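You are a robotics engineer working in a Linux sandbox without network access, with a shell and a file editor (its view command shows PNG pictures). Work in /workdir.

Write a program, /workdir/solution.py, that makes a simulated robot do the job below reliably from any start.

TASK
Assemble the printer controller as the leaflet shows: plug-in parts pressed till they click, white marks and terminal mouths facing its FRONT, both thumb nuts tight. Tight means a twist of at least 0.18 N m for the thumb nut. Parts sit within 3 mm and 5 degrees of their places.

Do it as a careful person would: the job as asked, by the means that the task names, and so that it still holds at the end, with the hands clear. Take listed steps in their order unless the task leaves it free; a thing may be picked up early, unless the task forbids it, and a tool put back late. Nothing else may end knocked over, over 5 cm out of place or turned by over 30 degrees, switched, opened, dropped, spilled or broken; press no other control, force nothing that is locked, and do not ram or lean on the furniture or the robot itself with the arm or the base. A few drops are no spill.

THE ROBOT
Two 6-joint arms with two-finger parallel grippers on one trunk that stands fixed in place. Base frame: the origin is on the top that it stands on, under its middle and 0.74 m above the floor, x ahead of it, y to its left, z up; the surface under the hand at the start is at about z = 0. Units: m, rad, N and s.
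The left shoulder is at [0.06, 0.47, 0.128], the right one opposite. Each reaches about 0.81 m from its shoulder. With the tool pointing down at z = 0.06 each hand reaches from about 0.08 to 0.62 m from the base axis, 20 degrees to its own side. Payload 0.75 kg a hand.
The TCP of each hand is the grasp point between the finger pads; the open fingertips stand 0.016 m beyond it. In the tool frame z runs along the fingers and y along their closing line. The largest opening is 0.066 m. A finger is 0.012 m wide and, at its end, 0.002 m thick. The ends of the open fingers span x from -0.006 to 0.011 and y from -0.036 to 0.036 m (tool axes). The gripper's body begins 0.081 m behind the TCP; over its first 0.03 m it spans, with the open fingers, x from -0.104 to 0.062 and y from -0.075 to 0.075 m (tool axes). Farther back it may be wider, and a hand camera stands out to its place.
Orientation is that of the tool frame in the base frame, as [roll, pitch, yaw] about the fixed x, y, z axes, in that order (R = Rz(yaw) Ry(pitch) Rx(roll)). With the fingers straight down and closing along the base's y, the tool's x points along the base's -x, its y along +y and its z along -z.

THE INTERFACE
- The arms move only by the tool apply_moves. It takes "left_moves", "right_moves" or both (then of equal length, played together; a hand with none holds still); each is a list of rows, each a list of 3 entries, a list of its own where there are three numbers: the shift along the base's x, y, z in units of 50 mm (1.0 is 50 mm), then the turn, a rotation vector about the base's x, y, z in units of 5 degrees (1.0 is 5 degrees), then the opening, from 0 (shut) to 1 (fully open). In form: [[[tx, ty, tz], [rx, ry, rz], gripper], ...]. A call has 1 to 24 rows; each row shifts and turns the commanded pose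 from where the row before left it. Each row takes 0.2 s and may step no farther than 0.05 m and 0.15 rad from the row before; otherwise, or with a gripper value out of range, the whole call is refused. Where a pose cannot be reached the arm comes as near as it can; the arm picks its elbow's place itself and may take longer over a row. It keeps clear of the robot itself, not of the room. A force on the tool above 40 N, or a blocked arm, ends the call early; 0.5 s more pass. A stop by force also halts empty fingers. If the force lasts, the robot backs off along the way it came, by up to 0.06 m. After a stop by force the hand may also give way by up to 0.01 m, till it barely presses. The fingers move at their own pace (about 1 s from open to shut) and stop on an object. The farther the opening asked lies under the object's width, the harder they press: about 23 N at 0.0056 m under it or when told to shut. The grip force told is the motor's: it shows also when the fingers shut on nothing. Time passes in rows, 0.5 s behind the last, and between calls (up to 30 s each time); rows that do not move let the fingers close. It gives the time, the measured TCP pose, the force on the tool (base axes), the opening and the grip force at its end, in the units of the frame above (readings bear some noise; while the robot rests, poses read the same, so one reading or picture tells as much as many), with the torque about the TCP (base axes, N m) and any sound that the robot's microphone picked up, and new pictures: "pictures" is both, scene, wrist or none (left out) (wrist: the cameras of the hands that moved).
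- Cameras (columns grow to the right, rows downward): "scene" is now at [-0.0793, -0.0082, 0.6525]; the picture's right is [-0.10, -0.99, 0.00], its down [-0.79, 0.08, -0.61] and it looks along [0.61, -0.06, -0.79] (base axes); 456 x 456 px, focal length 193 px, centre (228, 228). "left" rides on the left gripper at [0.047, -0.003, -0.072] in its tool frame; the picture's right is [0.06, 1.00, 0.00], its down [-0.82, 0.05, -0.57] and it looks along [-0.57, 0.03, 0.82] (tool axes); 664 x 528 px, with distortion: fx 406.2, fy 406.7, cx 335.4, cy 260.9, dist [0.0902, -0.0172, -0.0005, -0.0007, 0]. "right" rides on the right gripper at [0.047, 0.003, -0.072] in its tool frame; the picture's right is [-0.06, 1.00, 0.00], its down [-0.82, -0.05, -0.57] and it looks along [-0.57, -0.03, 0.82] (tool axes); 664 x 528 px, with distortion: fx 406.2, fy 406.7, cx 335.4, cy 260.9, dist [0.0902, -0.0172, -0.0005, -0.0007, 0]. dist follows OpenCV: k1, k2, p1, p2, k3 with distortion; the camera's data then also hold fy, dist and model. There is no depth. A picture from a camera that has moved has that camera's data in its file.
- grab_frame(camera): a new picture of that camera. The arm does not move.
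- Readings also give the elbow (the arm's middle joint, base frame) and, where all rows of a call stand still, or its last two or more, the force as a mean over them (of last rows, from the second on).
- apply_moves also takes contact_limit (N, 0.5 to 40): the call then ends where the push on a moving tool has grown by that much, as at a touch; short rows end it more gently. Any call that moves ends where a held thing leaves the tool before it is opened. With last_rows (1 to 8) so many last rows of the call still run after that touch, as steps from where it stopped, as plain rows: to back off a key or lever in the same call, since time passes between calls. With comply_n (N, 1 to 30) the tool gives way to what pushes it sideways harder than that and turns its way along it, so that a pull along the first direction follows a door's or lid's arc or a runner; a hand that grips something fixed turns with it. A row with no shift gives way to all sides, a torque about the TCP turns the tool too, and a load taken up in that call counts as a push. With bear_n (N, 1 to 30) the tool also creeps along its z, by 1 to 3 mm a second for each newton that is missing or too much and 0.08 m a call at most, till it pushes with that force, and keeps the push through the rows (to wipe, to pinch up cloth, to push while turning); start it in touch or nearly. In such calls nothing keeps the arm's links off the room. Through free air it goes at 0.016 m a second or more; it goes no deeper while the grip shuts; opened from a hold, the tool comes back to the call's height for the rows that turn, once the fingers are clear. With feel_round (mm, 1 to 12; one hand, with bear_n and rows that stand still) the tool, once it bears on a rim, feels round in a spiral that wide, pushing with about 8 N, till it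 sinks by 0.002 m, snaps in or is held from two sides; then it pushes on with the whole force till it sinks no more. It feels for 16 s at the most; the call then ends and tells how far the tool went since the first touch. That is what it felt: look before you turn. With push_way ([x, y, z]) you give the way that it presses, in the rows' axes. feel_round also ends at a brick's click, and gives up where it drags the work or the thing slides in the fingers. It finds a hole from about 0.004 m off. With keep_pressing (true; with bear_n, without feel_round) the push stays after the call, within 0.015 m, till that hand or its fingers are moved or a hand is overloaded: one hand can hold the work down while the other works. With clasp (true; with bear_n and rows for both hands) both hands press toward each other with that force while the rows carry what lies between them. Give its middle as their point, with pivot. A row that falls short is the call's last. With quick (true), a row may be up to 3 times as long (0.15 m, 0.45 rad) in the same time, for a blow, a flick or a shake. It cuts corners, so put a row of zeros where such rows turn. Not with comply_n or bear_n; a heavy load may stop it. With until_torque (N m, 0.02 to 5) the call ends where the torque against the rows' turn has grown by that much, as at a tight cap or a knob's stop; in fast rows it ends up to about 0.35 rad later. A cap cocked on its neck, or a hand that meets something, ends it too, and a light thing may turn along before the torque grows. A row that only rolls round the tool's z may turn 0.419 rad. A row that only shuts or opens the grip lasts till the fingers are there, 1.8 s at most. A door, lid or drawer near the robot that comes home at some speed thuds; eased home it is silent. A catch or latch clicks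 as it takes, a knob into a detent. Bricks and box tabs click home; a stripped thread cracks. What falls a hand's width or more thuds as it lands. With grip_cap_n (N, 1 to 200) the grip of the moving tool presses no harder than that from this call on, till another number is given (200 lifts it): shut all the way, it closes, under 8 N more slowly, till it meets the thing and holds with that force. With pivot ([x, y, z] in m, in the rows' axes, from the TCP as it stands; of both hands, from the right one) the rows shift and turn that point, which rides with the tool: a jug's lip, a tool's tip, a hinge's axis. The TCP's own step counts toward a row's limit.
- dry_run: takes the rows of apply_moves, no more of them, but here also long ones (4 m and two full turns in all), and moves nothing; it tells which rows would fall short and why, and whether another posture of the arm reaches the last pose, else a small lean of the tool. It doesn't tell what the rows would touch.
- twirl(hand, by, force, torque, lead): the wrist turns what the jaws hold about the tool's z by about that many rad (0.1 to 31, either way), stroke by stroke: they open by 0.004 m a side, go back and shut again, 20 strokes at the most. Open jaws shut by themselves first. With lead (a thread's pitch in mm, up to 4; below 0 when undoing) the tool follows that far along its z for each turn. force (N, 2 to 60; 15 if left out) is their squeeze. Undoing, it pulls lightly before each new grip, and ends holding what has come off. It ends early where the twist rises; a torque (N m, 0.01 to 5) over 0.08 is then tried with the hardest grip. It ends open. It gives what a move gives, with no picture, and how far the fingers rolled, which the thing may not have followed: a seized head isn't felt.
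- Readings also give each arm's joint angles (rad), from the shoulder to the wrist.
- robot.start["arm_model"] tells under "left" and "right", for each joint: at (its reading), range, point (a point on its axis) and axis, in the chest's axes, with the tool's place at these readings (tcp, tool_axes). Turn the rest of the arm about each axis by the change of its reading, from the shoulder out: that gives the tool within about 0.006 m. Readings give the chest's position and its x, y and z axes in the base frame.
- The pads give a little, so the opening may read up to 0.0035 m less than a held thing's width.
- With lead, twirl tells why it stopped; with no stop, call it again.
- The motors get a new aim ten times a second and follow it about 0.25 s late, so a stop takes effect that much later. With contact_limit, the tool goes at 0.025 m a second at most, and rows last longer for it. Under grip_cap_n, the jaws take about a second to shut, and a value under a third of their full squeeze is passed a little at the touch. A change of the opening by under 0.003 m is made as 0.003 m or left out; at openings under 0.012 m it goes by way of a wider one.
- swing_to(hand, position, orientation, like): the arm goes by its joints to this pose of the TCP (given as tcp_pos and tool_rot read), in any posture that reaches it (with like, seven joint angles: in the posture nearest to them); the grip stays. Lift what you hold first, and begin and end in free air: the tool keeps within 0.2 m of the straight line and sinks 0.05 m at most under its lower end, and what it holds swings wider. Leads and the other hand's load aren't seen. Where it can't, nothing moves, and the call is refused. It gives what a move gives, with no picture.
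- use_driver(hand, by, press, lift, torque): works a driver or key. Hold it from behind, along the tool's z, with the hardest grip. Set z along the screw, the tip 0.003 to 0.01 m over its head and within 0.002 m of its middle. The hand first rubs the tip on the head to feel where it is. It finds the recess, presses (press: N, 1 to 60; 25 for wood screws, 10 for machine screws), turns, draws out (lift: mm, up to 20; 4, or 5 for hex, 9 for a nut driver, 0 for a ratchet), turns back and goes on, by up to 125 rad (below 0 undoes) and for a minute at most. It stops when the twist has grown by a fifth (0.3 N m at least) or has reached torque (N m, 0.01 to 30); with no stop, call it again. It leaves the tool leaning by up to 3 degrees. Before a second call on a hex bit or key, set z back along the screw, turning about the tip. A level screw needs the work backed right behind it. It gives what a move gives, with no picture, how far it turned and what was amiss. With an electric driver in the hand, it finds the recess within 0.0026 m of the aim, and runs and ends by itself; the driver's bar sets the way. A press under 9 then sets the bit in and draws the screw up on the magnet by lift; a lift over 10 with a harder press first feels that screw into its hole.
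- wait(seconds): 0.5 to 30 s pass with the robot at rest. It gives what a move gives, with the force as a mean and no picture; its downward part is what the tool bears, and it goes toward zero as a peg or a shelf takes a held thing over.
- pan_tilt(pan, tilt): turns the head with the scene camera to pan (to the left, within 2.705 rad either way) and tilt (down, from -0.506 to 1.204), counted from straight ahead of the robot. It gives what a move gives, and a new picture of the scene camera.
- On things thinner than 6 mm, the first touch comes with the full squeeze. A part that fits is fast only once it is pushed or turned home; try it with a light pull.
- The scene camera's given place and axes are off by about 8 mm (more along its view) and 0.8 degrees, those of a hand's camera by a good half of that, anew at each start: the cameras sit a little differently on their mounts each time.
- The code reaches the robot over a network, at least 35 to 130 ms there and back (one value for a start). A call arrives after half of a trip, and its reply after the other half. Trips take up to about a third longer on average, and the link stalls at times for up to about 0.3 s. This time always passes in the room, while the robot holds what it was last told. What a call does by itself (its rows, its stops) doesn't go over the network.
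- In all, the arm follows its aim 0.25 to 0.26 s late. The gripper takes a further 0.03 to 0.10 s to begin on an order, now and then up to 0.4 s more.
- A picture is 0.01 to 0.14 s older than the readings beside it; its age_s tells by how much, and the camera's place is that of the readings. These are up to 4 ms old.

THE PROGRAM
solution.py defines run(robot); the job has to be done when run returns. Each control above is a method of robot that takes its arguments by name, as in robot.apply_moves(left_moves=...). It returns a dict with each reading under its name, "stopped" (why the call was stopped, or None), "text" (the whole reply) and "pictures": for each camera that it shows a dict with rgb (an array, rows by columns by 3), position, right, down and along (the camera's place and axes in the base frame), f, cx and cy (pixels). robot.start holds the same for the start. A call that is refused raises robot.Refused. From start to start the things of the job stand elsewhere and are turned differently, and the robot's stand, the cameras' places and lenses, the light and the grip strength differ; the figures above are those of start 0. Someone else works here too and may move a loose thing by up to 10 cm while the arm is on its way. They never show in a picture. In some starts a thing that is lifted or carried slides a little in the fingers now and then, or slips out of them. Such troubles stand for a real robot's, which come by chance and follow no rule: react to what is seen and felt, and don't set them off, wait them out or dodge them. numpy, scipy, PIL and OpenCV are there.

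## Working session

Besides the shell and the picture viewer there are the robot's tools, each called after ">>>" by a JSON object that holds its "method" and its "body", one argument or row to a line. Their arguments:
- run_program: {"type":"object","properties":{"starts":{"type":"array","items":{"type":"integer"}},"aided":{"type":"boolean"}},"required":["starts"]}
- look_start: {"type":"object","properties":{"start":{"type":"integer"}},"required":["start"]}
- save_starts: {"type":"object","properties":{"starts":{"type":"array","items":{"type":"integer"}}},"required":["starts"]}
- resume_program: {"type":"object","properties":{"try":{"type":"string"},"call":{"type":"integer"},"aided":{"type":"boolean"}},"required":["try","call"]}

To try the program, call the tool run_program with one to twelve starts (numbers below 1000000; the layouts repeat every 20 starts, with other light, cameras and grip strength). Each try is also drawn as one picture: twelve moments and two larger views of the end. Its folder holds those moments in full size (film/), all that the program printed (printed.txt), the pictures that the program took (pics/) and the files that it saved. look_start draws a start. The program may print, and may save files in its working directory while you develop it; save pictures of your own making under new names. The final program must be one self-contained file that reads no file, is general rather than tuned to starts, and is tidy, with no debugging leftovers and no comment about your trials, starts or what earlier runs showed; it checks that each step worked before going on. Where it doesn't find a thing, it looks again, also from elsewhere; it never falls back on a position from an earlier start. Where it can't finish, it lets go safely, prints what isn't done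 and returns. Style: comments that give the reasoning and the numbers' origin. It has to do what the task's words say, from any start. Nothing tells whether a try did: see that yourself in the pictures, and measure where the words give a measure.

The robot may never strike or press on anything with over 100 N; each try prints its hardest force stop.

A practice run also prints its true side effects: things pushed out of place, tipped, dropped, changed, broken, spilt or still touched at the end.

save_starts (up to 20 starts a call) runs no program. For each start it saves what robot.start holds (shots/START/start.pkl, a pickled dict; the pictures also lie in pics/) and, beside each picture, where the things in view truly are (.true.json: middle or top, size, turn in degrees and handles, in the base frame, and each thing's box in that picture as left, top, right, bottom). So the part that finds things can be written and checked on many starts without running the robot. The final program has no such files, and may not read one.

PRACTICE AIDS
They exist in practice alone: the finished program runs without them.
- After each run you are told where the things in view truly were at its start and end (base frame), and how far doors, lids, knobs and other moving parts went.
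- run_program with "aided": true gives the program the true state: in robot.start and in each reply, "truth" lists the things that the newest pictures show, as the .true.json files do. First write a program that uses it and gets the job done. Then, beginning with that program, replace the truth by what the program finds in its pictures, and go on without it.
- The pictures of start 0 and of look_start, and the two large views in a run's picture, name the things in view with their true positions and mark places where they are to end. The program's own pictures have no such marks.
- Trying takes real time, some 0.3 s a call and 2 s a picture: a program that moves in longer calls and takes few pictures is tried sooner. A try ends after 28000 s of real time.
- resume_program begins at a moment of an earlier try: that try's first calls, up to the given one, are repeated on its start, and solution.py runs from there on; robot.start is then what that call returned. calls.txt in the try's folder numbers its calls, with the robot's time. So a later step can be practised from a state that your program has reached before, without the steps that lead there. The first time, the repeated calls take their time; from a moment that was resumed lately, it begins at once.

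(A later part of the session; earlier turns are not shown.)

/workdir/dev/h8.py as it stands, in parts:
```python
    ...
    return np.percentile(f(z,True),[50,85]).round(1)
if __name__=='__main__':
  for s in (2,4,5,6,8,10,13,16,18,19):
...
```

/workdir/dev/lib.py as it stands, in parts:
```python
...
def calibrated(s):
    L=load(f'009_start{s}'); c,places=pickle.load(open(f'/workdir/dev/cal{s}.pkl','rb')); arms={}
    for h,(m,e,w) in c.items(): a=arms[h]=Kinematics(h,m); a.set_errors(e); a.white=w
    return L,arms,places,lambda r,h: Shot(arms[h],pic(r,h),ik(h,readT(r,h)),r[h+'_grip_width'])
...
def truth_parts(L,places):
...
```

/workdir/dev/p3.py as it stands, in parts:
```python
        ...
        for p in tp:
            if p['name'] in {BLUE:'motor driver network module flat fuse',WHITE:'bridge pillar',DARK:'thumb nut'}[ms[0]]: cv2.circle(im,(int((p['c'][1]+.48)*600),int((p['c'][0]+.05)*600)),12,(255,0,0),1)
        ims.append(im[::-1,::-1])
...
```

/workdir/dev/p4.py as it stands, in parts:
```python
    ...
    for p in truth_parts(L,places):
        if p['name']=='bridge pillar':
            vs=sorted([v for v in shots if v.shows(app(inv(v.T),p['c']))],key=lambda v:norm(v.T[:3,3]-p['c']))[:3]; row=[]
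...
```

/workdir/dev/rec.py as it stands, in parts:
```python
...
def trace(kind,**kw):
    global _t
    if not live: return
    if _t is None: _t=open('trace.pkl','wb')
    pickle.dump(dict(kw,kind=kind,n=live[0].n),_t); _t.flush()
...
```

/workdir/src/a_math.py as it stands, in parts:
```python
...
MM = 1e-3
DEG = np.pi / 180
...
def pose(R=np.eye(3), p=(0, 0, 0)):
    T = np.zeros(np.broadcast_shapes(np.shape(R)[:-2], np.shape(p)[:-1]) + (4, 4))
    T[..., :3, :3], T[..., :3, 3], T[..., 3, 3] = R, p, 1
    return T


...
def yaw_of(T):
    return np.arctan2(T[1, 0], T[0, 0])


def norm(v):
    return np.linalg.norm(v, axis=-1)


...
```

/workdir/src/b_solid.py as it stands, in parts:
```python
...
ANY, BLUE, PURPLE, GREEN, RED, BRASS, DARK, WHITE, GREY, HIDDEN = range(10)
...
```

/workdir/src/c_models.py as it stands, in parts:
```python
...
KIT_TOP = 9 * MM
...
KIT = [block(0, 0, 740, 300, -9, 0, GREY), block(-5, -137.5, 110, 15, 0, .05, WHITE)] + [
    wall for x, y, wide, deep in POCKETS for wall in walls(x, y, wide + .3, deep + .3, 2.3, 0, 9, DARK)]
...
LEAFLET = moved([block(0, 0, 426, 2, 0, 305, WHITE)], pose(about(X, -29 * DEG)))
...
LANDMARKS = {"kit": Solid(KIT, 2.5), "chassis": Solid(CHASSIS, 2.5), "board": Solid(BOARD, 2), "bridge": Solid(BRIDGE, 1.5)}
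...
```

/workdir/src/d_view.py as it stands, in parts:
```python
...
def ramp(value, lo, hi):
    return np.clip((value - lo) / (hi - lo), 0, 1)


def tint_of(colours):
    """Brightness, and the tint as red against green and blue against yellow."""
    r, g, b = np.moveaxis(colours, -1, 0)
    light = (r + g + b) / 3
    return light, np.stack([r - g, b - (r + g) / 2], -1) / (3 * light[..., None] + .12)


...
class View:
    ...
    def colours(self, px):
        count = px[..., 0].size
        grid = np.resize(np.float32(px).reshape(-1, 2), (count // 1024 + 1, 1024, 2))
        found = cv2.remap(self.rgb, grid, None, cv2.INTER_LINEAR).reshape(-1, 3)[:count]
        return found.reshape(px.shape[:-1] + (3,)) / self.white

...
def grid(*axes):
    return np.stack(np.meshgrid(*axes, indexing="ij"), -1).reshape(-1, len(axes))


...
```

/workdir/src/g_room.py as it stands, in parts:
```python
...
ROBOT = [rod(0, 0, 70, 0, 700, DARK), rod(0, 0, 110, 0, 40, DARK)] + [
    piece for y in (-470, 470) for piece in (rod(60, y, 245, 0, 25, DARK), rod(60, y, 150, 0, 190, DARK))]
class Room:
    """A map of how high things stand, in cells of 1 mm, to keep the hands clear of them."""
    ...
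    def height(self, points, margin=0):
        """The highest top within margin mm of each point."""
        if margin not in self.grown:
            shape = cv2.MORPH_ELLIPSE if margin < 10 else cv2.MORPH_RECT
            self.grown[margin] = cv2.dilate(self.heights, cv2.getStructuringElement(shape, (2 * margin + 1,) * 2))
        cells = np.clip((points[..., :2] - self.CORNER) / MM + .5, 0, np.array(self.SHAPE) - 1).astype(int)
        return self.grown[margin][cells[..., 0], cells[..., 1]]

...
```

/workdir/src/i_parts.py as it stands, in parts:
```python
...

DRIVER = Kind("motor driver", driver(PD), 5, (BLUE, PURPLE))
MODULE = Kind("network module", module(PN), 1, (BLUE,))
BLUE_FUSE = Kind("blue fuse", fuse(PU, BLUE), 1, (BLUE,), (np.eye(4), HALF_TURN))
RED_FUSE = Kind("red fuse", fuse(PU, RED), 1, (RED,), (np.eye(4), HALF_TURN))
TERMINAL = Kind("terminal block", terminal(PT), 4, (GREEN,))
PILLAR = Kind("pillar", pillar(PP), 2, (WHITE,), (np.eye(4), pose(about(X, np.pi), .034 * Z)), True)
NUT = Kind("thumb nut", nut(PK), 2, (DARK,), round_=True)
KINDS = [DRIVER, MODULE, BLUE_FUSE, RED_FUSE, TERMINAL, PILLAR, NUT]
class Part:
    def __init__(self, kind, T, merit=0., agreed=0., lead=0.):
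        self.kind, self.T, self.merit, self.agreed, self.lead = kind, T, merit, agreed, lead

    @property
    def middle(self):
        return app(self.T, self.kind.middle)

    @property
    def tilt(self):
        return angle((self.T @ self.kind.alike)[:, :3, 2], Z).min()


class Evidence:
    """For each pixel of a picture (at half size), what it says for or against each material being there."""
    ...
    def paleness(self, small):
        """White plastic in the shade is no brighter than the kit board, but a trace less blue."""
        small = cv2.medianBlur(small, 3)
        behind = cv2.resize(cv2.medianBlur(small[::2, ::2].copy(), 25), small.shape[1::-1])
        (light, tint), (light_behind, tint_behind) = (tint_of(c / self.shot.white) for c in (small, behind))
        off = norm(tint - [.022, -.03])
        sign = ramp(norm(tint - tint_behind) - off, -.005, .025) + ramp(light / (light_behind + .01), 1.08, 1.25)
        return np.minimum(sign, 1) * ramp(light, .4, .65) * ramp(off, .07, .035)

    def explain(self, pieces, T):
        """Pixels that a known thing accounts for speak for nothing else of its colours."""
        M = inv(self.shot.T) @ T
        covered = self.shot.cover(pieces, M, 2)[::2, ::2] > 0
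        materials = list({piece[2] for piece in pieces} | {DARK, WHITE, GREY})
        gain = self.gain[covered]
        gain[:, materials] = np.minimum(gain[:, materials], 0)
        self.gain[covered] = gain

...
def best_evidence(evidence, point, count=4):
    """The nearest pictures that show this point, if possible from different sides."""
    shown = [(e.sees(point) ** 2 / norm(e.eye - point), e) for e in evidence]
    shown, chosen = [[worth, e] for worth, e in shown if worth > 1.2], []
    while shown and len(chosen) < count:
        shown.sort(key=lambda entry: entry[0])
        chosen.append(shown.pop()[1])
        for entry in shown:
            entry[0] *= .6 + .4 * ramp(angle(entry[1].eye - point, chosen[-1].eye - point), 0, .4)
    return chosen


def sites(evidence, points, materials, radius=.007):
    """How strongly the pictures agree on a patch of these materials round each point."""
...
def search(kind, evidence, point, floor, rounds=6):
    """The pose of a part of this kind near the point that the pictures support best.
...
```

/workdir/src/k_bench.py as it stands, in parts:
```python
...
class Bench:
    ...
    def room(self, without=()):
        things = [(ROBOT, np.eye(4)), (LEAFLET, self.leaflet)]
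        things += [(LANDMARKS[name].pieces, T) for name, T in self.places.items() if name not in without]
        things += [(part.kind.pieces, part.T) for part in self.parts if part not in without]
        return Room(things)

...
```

View /workdir/pics/a.png

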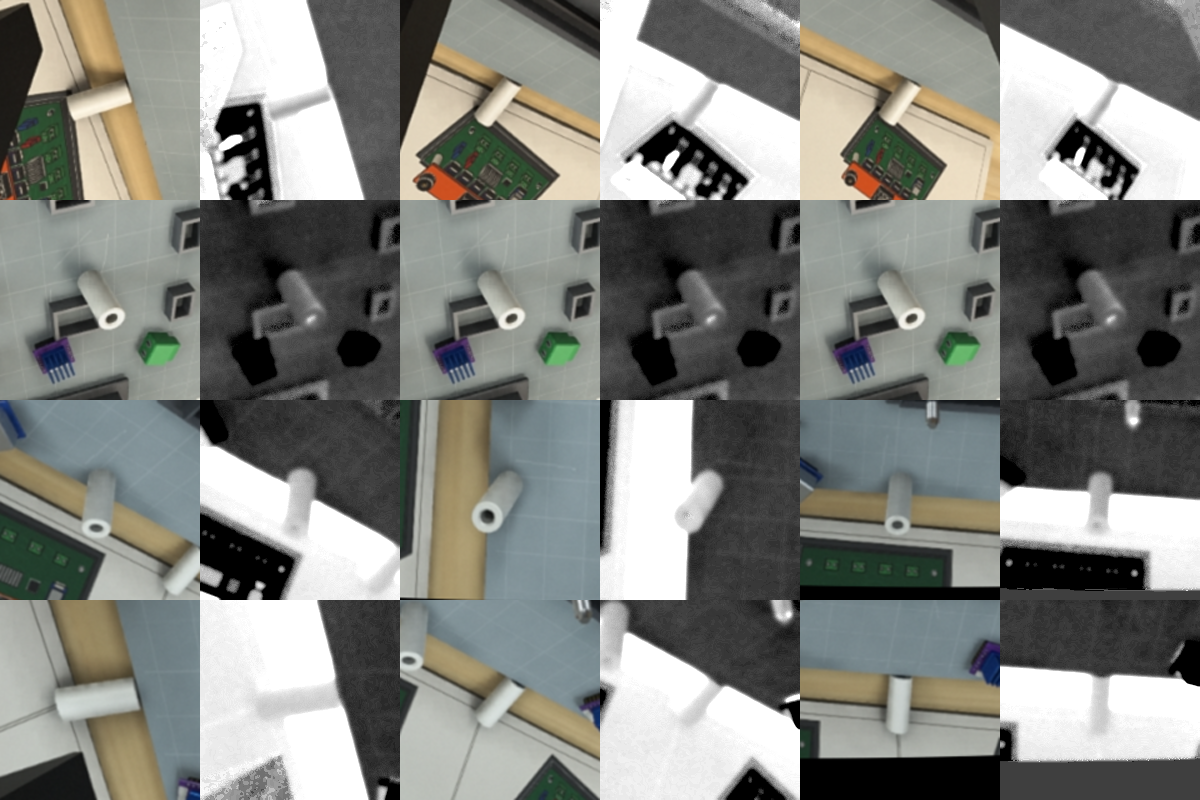

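```bash
cd /workdir; python - <<'E'
s=open('src/i_parts.py').read()
a=s.index("        small = cv2.medianBlur(small, 3)"); b=s.index("    def explain")
s=s[:a]+'''        light, tint = tint_of(cv2.medianBlur(small, 3) / self.shot.white)
        warmth = np.float32(tint @ [16, -22])       # 0 for the kit board, 1 for white, 5 for the table
        bare = (norm(tint) < .03) & (light > .5)

        def behind(values, usual):
            levels = np.uint8(np.clip(np.where(bare, values - usual, 0) * 100 + 128, 0, 255))[::2, ::2].copy()
            return cv2.resize((cv2.medianBlur(levels, 25) - 128.) / 100, values.shape[::-1]) + usual

        usual_warmth, usual_light = (np.median(warmth[bare]), np.median(light[bare])) if bare.mean() > .1 else (0, 1)
        sign = ramp(warmth - behind(warmth, usual_warmth), .2, .55) + ramp(light / behind(light, usual_light), 1.1, 1.3)
        return np.minimum(sign, 1) * ramp(light, .4, .6) * ramp(norm(tint - [.022, -.03]), .06, .035)

'''+s[b:]
s+='''

def floor_under(room, point):
    """The lowest and the highest that a part near this point can rest on."""
    near = room.height(point + grid(*[np.arange(-.014, .015, .002)] * 2, [0]))
    return near.min(), min(near.max(), near.min() + .025)


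def find_parts(evidence, room, points, wanted):
    """Parts of the wanted kinds near these points; room holds what they may rest on.

    The colours are gone through from the plainest to the faintest. Each part
    found explains its pixels, so that they are not taken for another.
    """
    found = []
    points = points[room.height(points) < .03]
    points = np.vstack([points + (np.minimum(room.height(points), KIT_TOP) + z)[:, None] * Z for z in (.005, .012, .019)])
    for colour in (GREEN, RED, BLUE, DARK, WHITE):
        kinds = [kind for kind in set(wanted) if kind.colours[0] == colour]
        if not kinds:
            continue
        materials = sorted({m for kind in kinds for m in kind.colours})
        strength, failed = sites(evidence, points, materials), 0
        while strength.max() > .1 and failed < 5:
            point = points[strength.argmax()]
            near = norm((points - point)[:, :2]) < .012
            point = np.average(points[near], 0, strength[near] ** 4)
            strength[near], chosen = 0, best_evidence(evidence, point)
            options = [search(kind, chosen, point, floor_under(room, point)) for kind in kinds if chosen]
            part = max(filter(None, options), key=lambda part: part.merit, default=None)
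            if part is None or part.worth < .2 or any(norm(part.middle - other.middle) < .009 for other in found):
                failed += 1
                trace("rejected", point=point, part=part and (part.kind.name, part.merit, part.agreed))  #dev
                continue
            found.append(part)
            for e in evidence:
                e.explain(part.kind.pieces, part.T)
            near = (norm(points - part.middle) < .05) & (strength > 0)
            strength[near] = sites(evidence, points[near], materials)
    return found
'''
s=s.replace('''    @property
    def tilt(self):''','''    @property
    def worth(self):
        """Its merit as a share of what a flawless match would have."""
        _, materials, area = self.kind.looks
        return self.merit / np.mean(Evidence.FOR[materials].sum(1) * area)

    @property
    def tilt(self):''')
open('src/i_parts.py','w').write(s)
E
cd dev; cat > p5.py <<'E'
from lib import *
NAME={'motor driver':'motor driver','network module':'network module','red fuse':'flat fuse','blue fuse':'flat fuse','terminal block':'terminal block','pillar':'bridge pillar','thumb nut':'thumb nut'}
def report(found,tp):
    out=[]; left=list(found)
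    for t in tp:
        c=[p for p in left if NAME[p.kind.name]==t['name'] and norm(p.middle-t['c'])<.012]
        if not c: out.append('MISSED %s %s tilt %d'%(t['name'],t['c'].round(3),t['tilt'])); continue
        p=c[0]; left.remove(p); tl=t['tilt'] if p.kind is not PILLAR else min(t['tilt'],180-t['tilt']); dy=(yaw_of(p.T)-t['a'])/DEG; per=180 if 'fuse' in t['name'] else 360; dy=0 if p.kind.round else (dy+per/2)%per-per/2
        bad=abs(p.tilt/DEG-tl)>6 or (abs(dy)>8 and abs(p.T[2,0])<.9) or norm(p.middle-t['c'])>.0035
        out.append(('BAD ' if bad else '')+'%s w%.2f a%.2f l%.2f'%(p.kind.name[:3],p.worth,p.agreed,p.lead)+(' d%.1f tilt %d/%d dy%d'%(norm(p.middle-t['c'])/MM,p.tilt/DEG,tl,dy) if bad else ''))
    return out+['EXTRA %s %s w%.2f a%.2f'%(p.kind.name,p.middle.round(3),p.worth,p.agreed) for p in left]
if __name__=='__main__':
  for s in map(int,sys.argv[2:]):
    L,arms,places,mk=calibrated(s); shots=[mk(r,'right') for r in L if r['tag'] in sys.argv[1] and 'right' in r['pictures']]
    things=[(KIT[1:],places['kit']),(ROBOT,np.eye(4)),(LEAFLET,places['kit']@pose(p=[0,.187,-.009]))]+[(LANDMARKS[n].pieces,T) for n,T in places.items() if n!='kit']
    t=time.time(); ev=[Evidence(v,things) for v in shots]; room=Room(things+[(KIT,places['kit'])])
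    found=find_parts(ev,room,grid(np.arange(-.05,.6,.003),np.arange(-.48,.2,.003),[0]),KINDS)
    print(s,'%.0fs'%(time.time()-t),'; '.join(report(found,truth_parts(L,places))),flush=True); pickle.dump([(KINDS.index(p.kind),p.T,p.worth,p.agreed) for p in found],open(f'/tmp/parts{s}.pkl','wb'))
E
(python p5.py survey 2 6 8 10 > /tmp/o1 2>&1 & python p5.py survey 13 16 18 19 > /tmp/o2 2>&1; wait); cat /tmp/o1 /tmp/o2
```

```text
2 8s pil w1.11 a0.80 l1.00; pil w0.78 a0.85 l1.00; mot w0.68 a0.79 l0.23; BAD mot w0.66 a0.55 l0.05 d2.9 tilt 2/0 dy-90; mot w0.98 a0.77 l0.39; BAD mot w0.91 a0.72 l0.24 d3.5 tilt 1/0 dy1; BAD mot w0.26 a0.40 l0.21 d4.9 tilt 91/105 dy88; MISSED network module [ 0.31 -0.16  0.02] tilt 0; BAD red w0.91 a0.82 l1.00 d2.9 tilt 98/90 dy10; ter w0.96 a0.67 l0.28; BAD ter w0.89 a0.70 l0.09 d4.1 tilt 95/90 dy0; ter w0.93 a0.69 l0.29; ter w0.86 a0.60 l1.00; thu w0.97 a0.77 l0.15; blu w0.68 a0.68 l1.00; thu w0.95 a0.65 l0.24; EXTRA terminal block [ 0.55 -0.1   0.03] w0.84 a0.33; EXTRA terminal block [ 0.55 -0.13  0.03] w0.67 a0.29; EXTRA terminal block [ 0.55 -0.08  0.03] w0.59 a0.44; EXTRA terminal block [0.56 0.08 0.03] w0.55 a0.36; EXTRA terminal block [ 0.55 -0.14  0.03] w0.29 a0.42; EXTRA terminal block [0.56 0.11 0.04] w0.52 a0.46; EXTRA thumb nut [-0.07 -0.29  0.01] w0.31 a0.13; EXTRA pillar [ 0.55 -0.21  0.02] w0.73 a0.27; EXTRA pillar [ 0.6  -0.22  0.02] w0.42 a0.12; EXTRA pillar [0.48 0.21 0.03] w0.29 a0.13; EXTRA pillar [ 0.59 -0.2   0.04] w0.32 a0.10
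6 8s pil w0.79 a0.73 l0.25; pil w0.65 a0.82 l1.00; BAD mot w0.79 a0.66 l0.21 d1.9 tilt 7/0 dy-2; mot w0.78 a0.68 l0.13; MISSED motor driver [ 0.52 -0.26  0.01] tilt 105; mot w1.02 a0.77 l1.00; mot w0.78 a0.76 l0.21; MISSED network module [ 0.48 -0.09  0.02] tilt 0; BAD red w0.58 a0.68 l0.07 d1.2 tilt 51/70 dy-32; blu w0.96 a0.82 l1.00; ter w1.00 a0.76 l0.13; ter w1.06 a0.72 l0.41; BAD ter w1.05 a0.71 l0.27 d1.8 tilt 66/90 dy0; thu w0.85 a0.70 l1.00; BAD ter w0.83 a0.64 l0.14 d1.3 tilt 175/180 dy-177; BAD thu w0.72 a0.57 l0.10 d2.0 tilt 15/0 dy0; EXTRA terminal block [ 0.54 -0.09  0.03] w0.69 a0.23; EXTRA terminal block [ 0.54 -0.11  0.03] w0.60 a0.27; EXTRA terminal block [ 0.54 -0.06  0.03] w0.32 a0.36; EXTRA terminal block [0.54 0.09 0.04] w0.47 a0.41; EXTRA terminal block [ 0.53 -0.13  0.03] w0.34 a0.38; EXTRA terminal block [0.55 0.12 0.04] w0.41 a0.41; EXTRA thumb nut [ 0.41 -0.07  0.02] w0.65 a0.27; EXTRA thumb nut [ 0.4  -0.03  0.02] w0.60 a0.21; EXTRA thumb nut [0.41 0.04 0.02] w0.61 a0.26; EXTRA thumb nut [0.4  0.09 0.02] w0.58 a0.32; EXTRA thumb nut [ 0.41 -0.09  0.02] w0.37 a0.32; EXTRA thumb nut [0.41 0.   0.02] w0.46 a0.27; EXTRA thumb nut [0.4  0.07 0.02] w0.24 a0.25; EXTRA thumb nut [ 0.41 -0.04  0.02] w0.30 a0.24; EXTRA pillar [0.46 0.21 0.02] w0.58 a0.32; EXTRA pillar [ 0.55 -0.21  0.02] w0.28 a0.23
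8 9s pil w0.80 a0.64 l1.00; pil w0.81 a0.82 l1.00; mot w0.90 a0.79 l0.29; mot w0.61 a0.69 l0.23; mot w0.82 a0.73 l0.28; mot w0.73 a0.69 l0.40; MISSED motor driver [ 0.52 -0.22  0.01] tilt 105; BAD net w0.23 a0.54 l0.27 d3.5 tilt 10/0 dy-10; BAD red w0.50 a0.68 l0.28 d2.1 tilt 101/90 dy-9; blu w0.57 a0.69 l0.22; ter w0.64 a0.73 l0.16; ter w1.07 a0.71 l0.28; BAD ter w0.97 a0.59 l0.09 d2.0 tilt 105/96 dy2; ter w0.89 a0.69 l0.30; thu w0.84 a0.77 l0.30; EXTRA terminal block [ 0.54 -0.07  0.03] w0.70 a0.23; EXTRA terminal block [ 0.53 -0.04  0.03] w0.74 a0.28; EXTRA terminal block [0.54 0.14 0.03] w0.59 a0.35; EXTRA terminal block [ 0.54 -0.05  0.03] w0.24 a0.30; EXTRA terminal block [ 0.53 -0.1   0.03] w0.39 a0.33; EXTRA terminal block [0.54 0.16 0.04] w0.45 a0.53; EXTRA thumb nut [ 0.44 -0.27  0.02] w0.86 a0.66; EXTRA pillar [ 0.28 -0.48  0.01] w0.46 a0.00; EXTRA pillar [ 0.31 -0.45  0.01] w0.46 a0.00; EXTRA pillar [ 0.33 -0.48  0.01] w0.46 a0.00; EXTRA pillar [ 0.3  -0.48  0.02] w0.44 a0.00; EXTRA pillar [ 0.03 -0.17  0.01] w0.43 a0.02; EXTRA pillar [ 0.13 -0.12  0.01] w0.35 a0.00
10 8s pil w0.48 a0.81 l1.00; BAD pil w0.46 a0.67 l1.00 d11.7 tilt 87/0 dy0; mot w0.73 a0.84 l0.34; mot w0.73 a0.73 l0.26; BAD mot w0.65 a0.59 l0.35 d1.4 tilt 7/0 dy0; mot w0.62 a0.73 l0.43; BAD mot w0.85 a0.80 l0.24 d3.8 tilt 1/0 dy0; BAD net w0.28 a0.68 l1.00 d2.1 tilt 10/0 dy0; blu w1.06 a0.80 l0.18; ter w1.13 a0.79 l0.40; ter w1.18 a0.76 l0.22; ter w0.89 a0.67 l1.00; ter w1.03 a0.70 l0.34; thu w0.97 a0.67 l0.17; MISSED flat fuse [ 0.3  -0.27  0.01] tilt 90; thu w0.90 a0.65 l0.14; EXTRA terminal block [ 0.54 -0.06  0.03] w0.67 a0.26; EXTRA terminal block [ 0.54 -0.09  0.03] w0.68 a0.26; EXTRA terminal block [ 0.53 -0.12  0.03] w0.42 a0.37; EXTRA terminal block [0.54 0.11 0.03] w0.52 a0.35; EXTRA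 terminal block [0.54 0.15 0.04] w0.65 a0.59; EXTRA pillar [0.52 0.21 0.03] w0.66 a0.32; EXTRA pillar [ 0.59 -0.19  0.03] w0.30 a0.17
13 8s pil w0.88 a0.86 l1.00; pil w0.77 a0.84 l1.00; mot w0.71 a0.73 l0.34; mot w0.73 a0.68 l0.33; mot w0.67 a0.77 l0.36; BAD mot w0.73 a0.65 l0.32 d2.9 tilt 7/0 dy0; BAD mot w0.58 a0.55 l0.26 d2.8 tilt 9/0 dy3; MISSED network module [ 0.28 -0.17  0.02] tilt 9; red w0.84 a0.76 l0.25; BAD blu w0.88 a0.77 l0.01 d2.0 tilt 111/90 dy-3; ter w0.98 a0.68 l0.10; BAD ter w1.01 a0.67 l0.22 d1.3 tilt 77/90 dy-2; ter w0.91 a0.65 l0.20; ter w0.97 a0.72 l0.34; MISSED motor driver [ 0.29 -0.34  0.02] tilt 0; EXTRA terminal block [ 0.49 -0.11  0.03] w0.72 a0.27; EXTRA terminal block [ 0.49 -0.14  0.03] w0.66 a0.23; EXTRA terminal block [0.49 0.07 0.03] w0.52 a0.33; EXTRA terminal block [ 0.49 -0.08  0.03] w0.32 a0.43; EXTRA terminal block [ 0.49 -0.12  0.03] w0.28 a0.37; EXTRA terminal block [ 0.49 -0.16  0.04] w0.23 a0.25; EXTRA terminal block [0.49 0.11 0.04] w0.39 a0.42; EXTRA thumb nut [ 0.39 -0.32  0.02] w0.86 a0.74; EXTRA thumb nut [ 0.39 -0.26  0.02] w0.87 a0.74; EXTRA pillar [ 0.5  -0.22  0.02] w0.75 a0.30; EXTRA pillar [ 0.54 -0.23  0.01] w0.66 a0.19; EXTRA pillar [ 0.59 -0.23  0.02] w0.68 a0.21; EXTRA pillar [ 0.49 -0.23  0.01] w0.57 a0.37; EXTRA pillar [ 0.05 -0.15  0.01] w0.39 a0.00; EXTRA pillar [ 0.05 -0.12  0.02] w0.29 a0.03; EXTRA pillar [ 0.61 -0.23  0.02] w0.32 a0.18; EXTRA pillar [ 0.56 -0.22  0.02] w0.27 a0.15; EXTRA pillar [ 0.6  -0.21  0.03] w0.53 a0.21; EXTRA pillar [ 0.28 -0.17  0.03] w0.21 a0.30; EXTRA pillar [ 0.54 -0.21  0.03] w0.41 a0.17
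16 6s pil w1.03 a0.86 l1.00; pil w0.56 a0.70 l1.00; mot w0.88 a0.74 l0.24; mot w0.58 a0.81 l1.00; mot w0.78 a0.80 l0.46; BAD mot w0.20 a0.60 l0.11 d3.5 tilt 67/60 dy-4; mot w0.68 a0.72 l0.14; net w0.28 a0.77 l1.00; BAD red w0.74 a0.63 l0.27 d4.3 tilt 70/90 dy-55; ter w0.88 a0.57 l0.15; ter w0.90 a0.66 l0.34; ter w1.14 a0.79 l0.14; ter w0.63 a0.73 l0.08; thu w0.88 a0.66 l1.00; blu w0.39 a0.75 l0.54; thu w0.26 a0.59 l0.07; EXTRA terminal block [ 0.53 -0.12  0.03] w0.72 a0.29; EXTRA terminal block [ 0.53 -0.09  0.03] w0.61 a0.34; EXTRA terminal block [ 0.54 -0.07  0.03] w0.20 a0.36; EXTRA terminal block [0.54 0.08 0.03] w0.64 a0.41; EXTRA terminal block [ 0.53 -0.14  0.03] w0.34 a0.45; EXTRA terminal block [0.55 0.11 0.04] w0.43 a0.38; EXTRA pillar [ 0.6  -0.22  0.01] w0.64 a0.19; EXTRA pillar [ 0.55 -0.22  0.01] w0.50 a0.24
18 8s pil w1.13 a0.81 l1.00; mot w0.83 a0.75 l0.29; mot w0.87 a0.79 l0.30; mot w0.74 a0.58 l1.00; MISSED motor driver [ 0.52 -0.26  0.01] tilt 60; MISSED network module [ 0.31 -0.17  0.02] tilt 0; BAD red w0.85 a0.71 l1.00 d1.8 tilt 81/90 dy-32; blu w0.87 a0.80 l1.00; BAD ter w0.86 a0.65 l0.27 d1.3 tilt 100/90 dy5; ter w0.84 a0.57 l1.00; thu w0.95 a0.70 l0.27; thu w0.44 a0.73 l0.23; pil w0.83 a0.83 l1.00; BAD mot w0.79 a0.68 l0.15 d1.7 tilt 9/0 dy-1; ter w0.85 a0.54 l0.33; BAD ter w0.81 a0.62 l0.38 d2.2 tilt 99/90 dy0; EXTRA terminal block [ 0.54 -0.09  0.02] w0.69 a0.21; EXTRA terminal block [ 0.53 -0.12  0.02] w0.76 a0.43; EXTRA terminal block [ 0.53 -0.06  0.02] w0.58 a0.38; EXTRA terminal block [0.53 0.1  0.03] w0.55 a0.36; EXTRA terminal block [0.53 0.13 0.04] w0.61 a0.56; EXTRA terminal block [0.53 0.08 0.03] w0.21 a0.51; EXTRA terminal block [ 0.54 -0.11  0.03] w0.24 a0.28; EXTRA blue fuse [ 0.52 -0.26  0.01] w0.40 a0.49; EXTRA pillar [ 0.6  -0.2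   0.02] w0.48 a0.16; EXTRA pillar [ 0.56 -0.2   0.01] w0.34 a0.25; EXTRA pillar [0.52 0.01 0.01] w0.39 a0.33; EXTRA pillar [ 0.52 -0.02  0.01] w0.44 a0.32; EXTRA pillar [ 0.52 -0.14  0.01] w0.39 a0.25; EXTRA pillar [ 0.52 -0.06  0.01] w0.30 a0.50; EXTRA pillar [ 0.52 -0.19  0.01] w0.42 a0.42; EXTRA pillar [0.51 0.09 0.01] w0.48 a0.37; EXTRA pillar [ 0.52 -0.1   0.01] w0.23 a0.53; EXTRA pillar [0.51 0.15 0.01] w0.36 a0.30; EXTRA pillar [0.51 0.2  0.02] w0.35 a0.41; EXTRA pillar [0.51 0.05 0.01] w0.28 a0.33
19 8s pil w0.42 a0.73 l1.00; pil w1.00 a0.82 l1.00; mot w0.75 a0.63 l1.00; mot w0.36 a0.79 l0.50; mot w0.48 a0.75 l0.52; mot w0.84 a0.75 l0.35; mot w0.54 a0.64 l0.34; net w0.38 a0.68 l0.53; ter w0.92 a0.71 l0.28; ter w1.01 a0.68 l0.29; ter w0.88 a0.65 l0.34; BAD ter w0.62 a0.70 l0.16 d1.9 tilt 175/180 dy-179; thu w0.97 a0.70 l0.16; thu w0.91 a0.74 l0.23; MISSED flat fuse [ 0.27 -0.21  0.01] tilt 90; red w0.54 a0.76 l1.00; EXTRA terminal block [ 0.53 -0.07  0.03] w0.63 a0.30; EXTRA terminal block [ 0.52 -0.1   0.03] w0.69 a0.29; EXTRA terminal block [ 0.53 -0.04  0.03] w0.58 a0.41; EXTRA terminal block [0.54 0.11 0.03] w0.49 a0.33; EXTRA terminal block [0.54 0.15 0.04] w0.41 a0.43; EXTRA thumb nut [0.33 0.09 0.03] w0.39 a0.54; EXTRA thumb nut [0.3  0.09 0.03] w0.28 a0.33; EXTRA thumb nut [0.37 0.09 0.02] w0.24 a0.26; EXTRA thumb nut [0.41 0.09 0.03] w0.21 a0.34; EXTRA pillar [ 0.04 -0.13  0.01] w0.36 a0.00; EXTRA pillar [ 0.13 -0.1   0.01] w0.35 a0.00; EXTRA pillar [ 0.08 -0.11  0.01] w0.21 a0.00; EXTRA pillar [ 0.09 -0.14  0.01] w0.20 a0.00; EXTRA pillar [ 0.03 -0.15  0.01] w0.22 a0.00; EXTRA pillar [ 0.51 -0.17  0.01] w0.39 a0.45; EXTRA pillar [0.52 0.21 0.03] w0.78 a0.35
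```

```bash
cd /workdir && wc -l src/*.py dev/*.py
```

```text
   127 src/a_math.py
   123 src/b_solid.py
   102 src/c_models.py
   228 src/d_view.py
    69 src/e_overview.py
   133 src/f_calibration.py
    84 src/g_room.py
   157 src/h_arm.py
   251 src/i_parts.py
    87 src/k_bench.py
    41 dev/ba0.py
    72 dev/base0.py
    18 dev/c1.py
    64 dev/cal0.py
    14 dev/e1.py
     8 dev/e2.py
    16 dev/f1.py
    50 dev/f2.py
    17 dev/f3.py
     8 dev/g1.py
    20 dev/g2.py
     6 dev/g3.py
    10 dev/g4.py
   114 dev/geo0.py
    38 dev/h1.py
     7 dev/h2.py
     5 dev/h3.py
    19 dev/h4.py
     6 dev/h5.py
    19 dev/h6.py
    22 dev/h7.py
    23 dev/h8.py
     4 dev/h9.py
    15 dev/k1.py
    16 dev/k2.py
    65 dev/lib.py
     9 dev/mk.py
    13 dev/p1.py
    26 dev/p2.py
    14 dev/p3.py
    12 dev/p4.py
    18 dev/p5.py
     9 dev/plot.py
    40 dev/rec.py
    24 dev/t1.py
    25 dev/t10.py
    10 dev/t2.py
    29 dev/t3.py
    28 dev/t4.py
    21 dev/t5.py
    10 dev/t6.py
    14 dev/t7.py
    14 dev/t8.py
    40 dev/t9.py
    32 dev/x1.py
  2446 total
```

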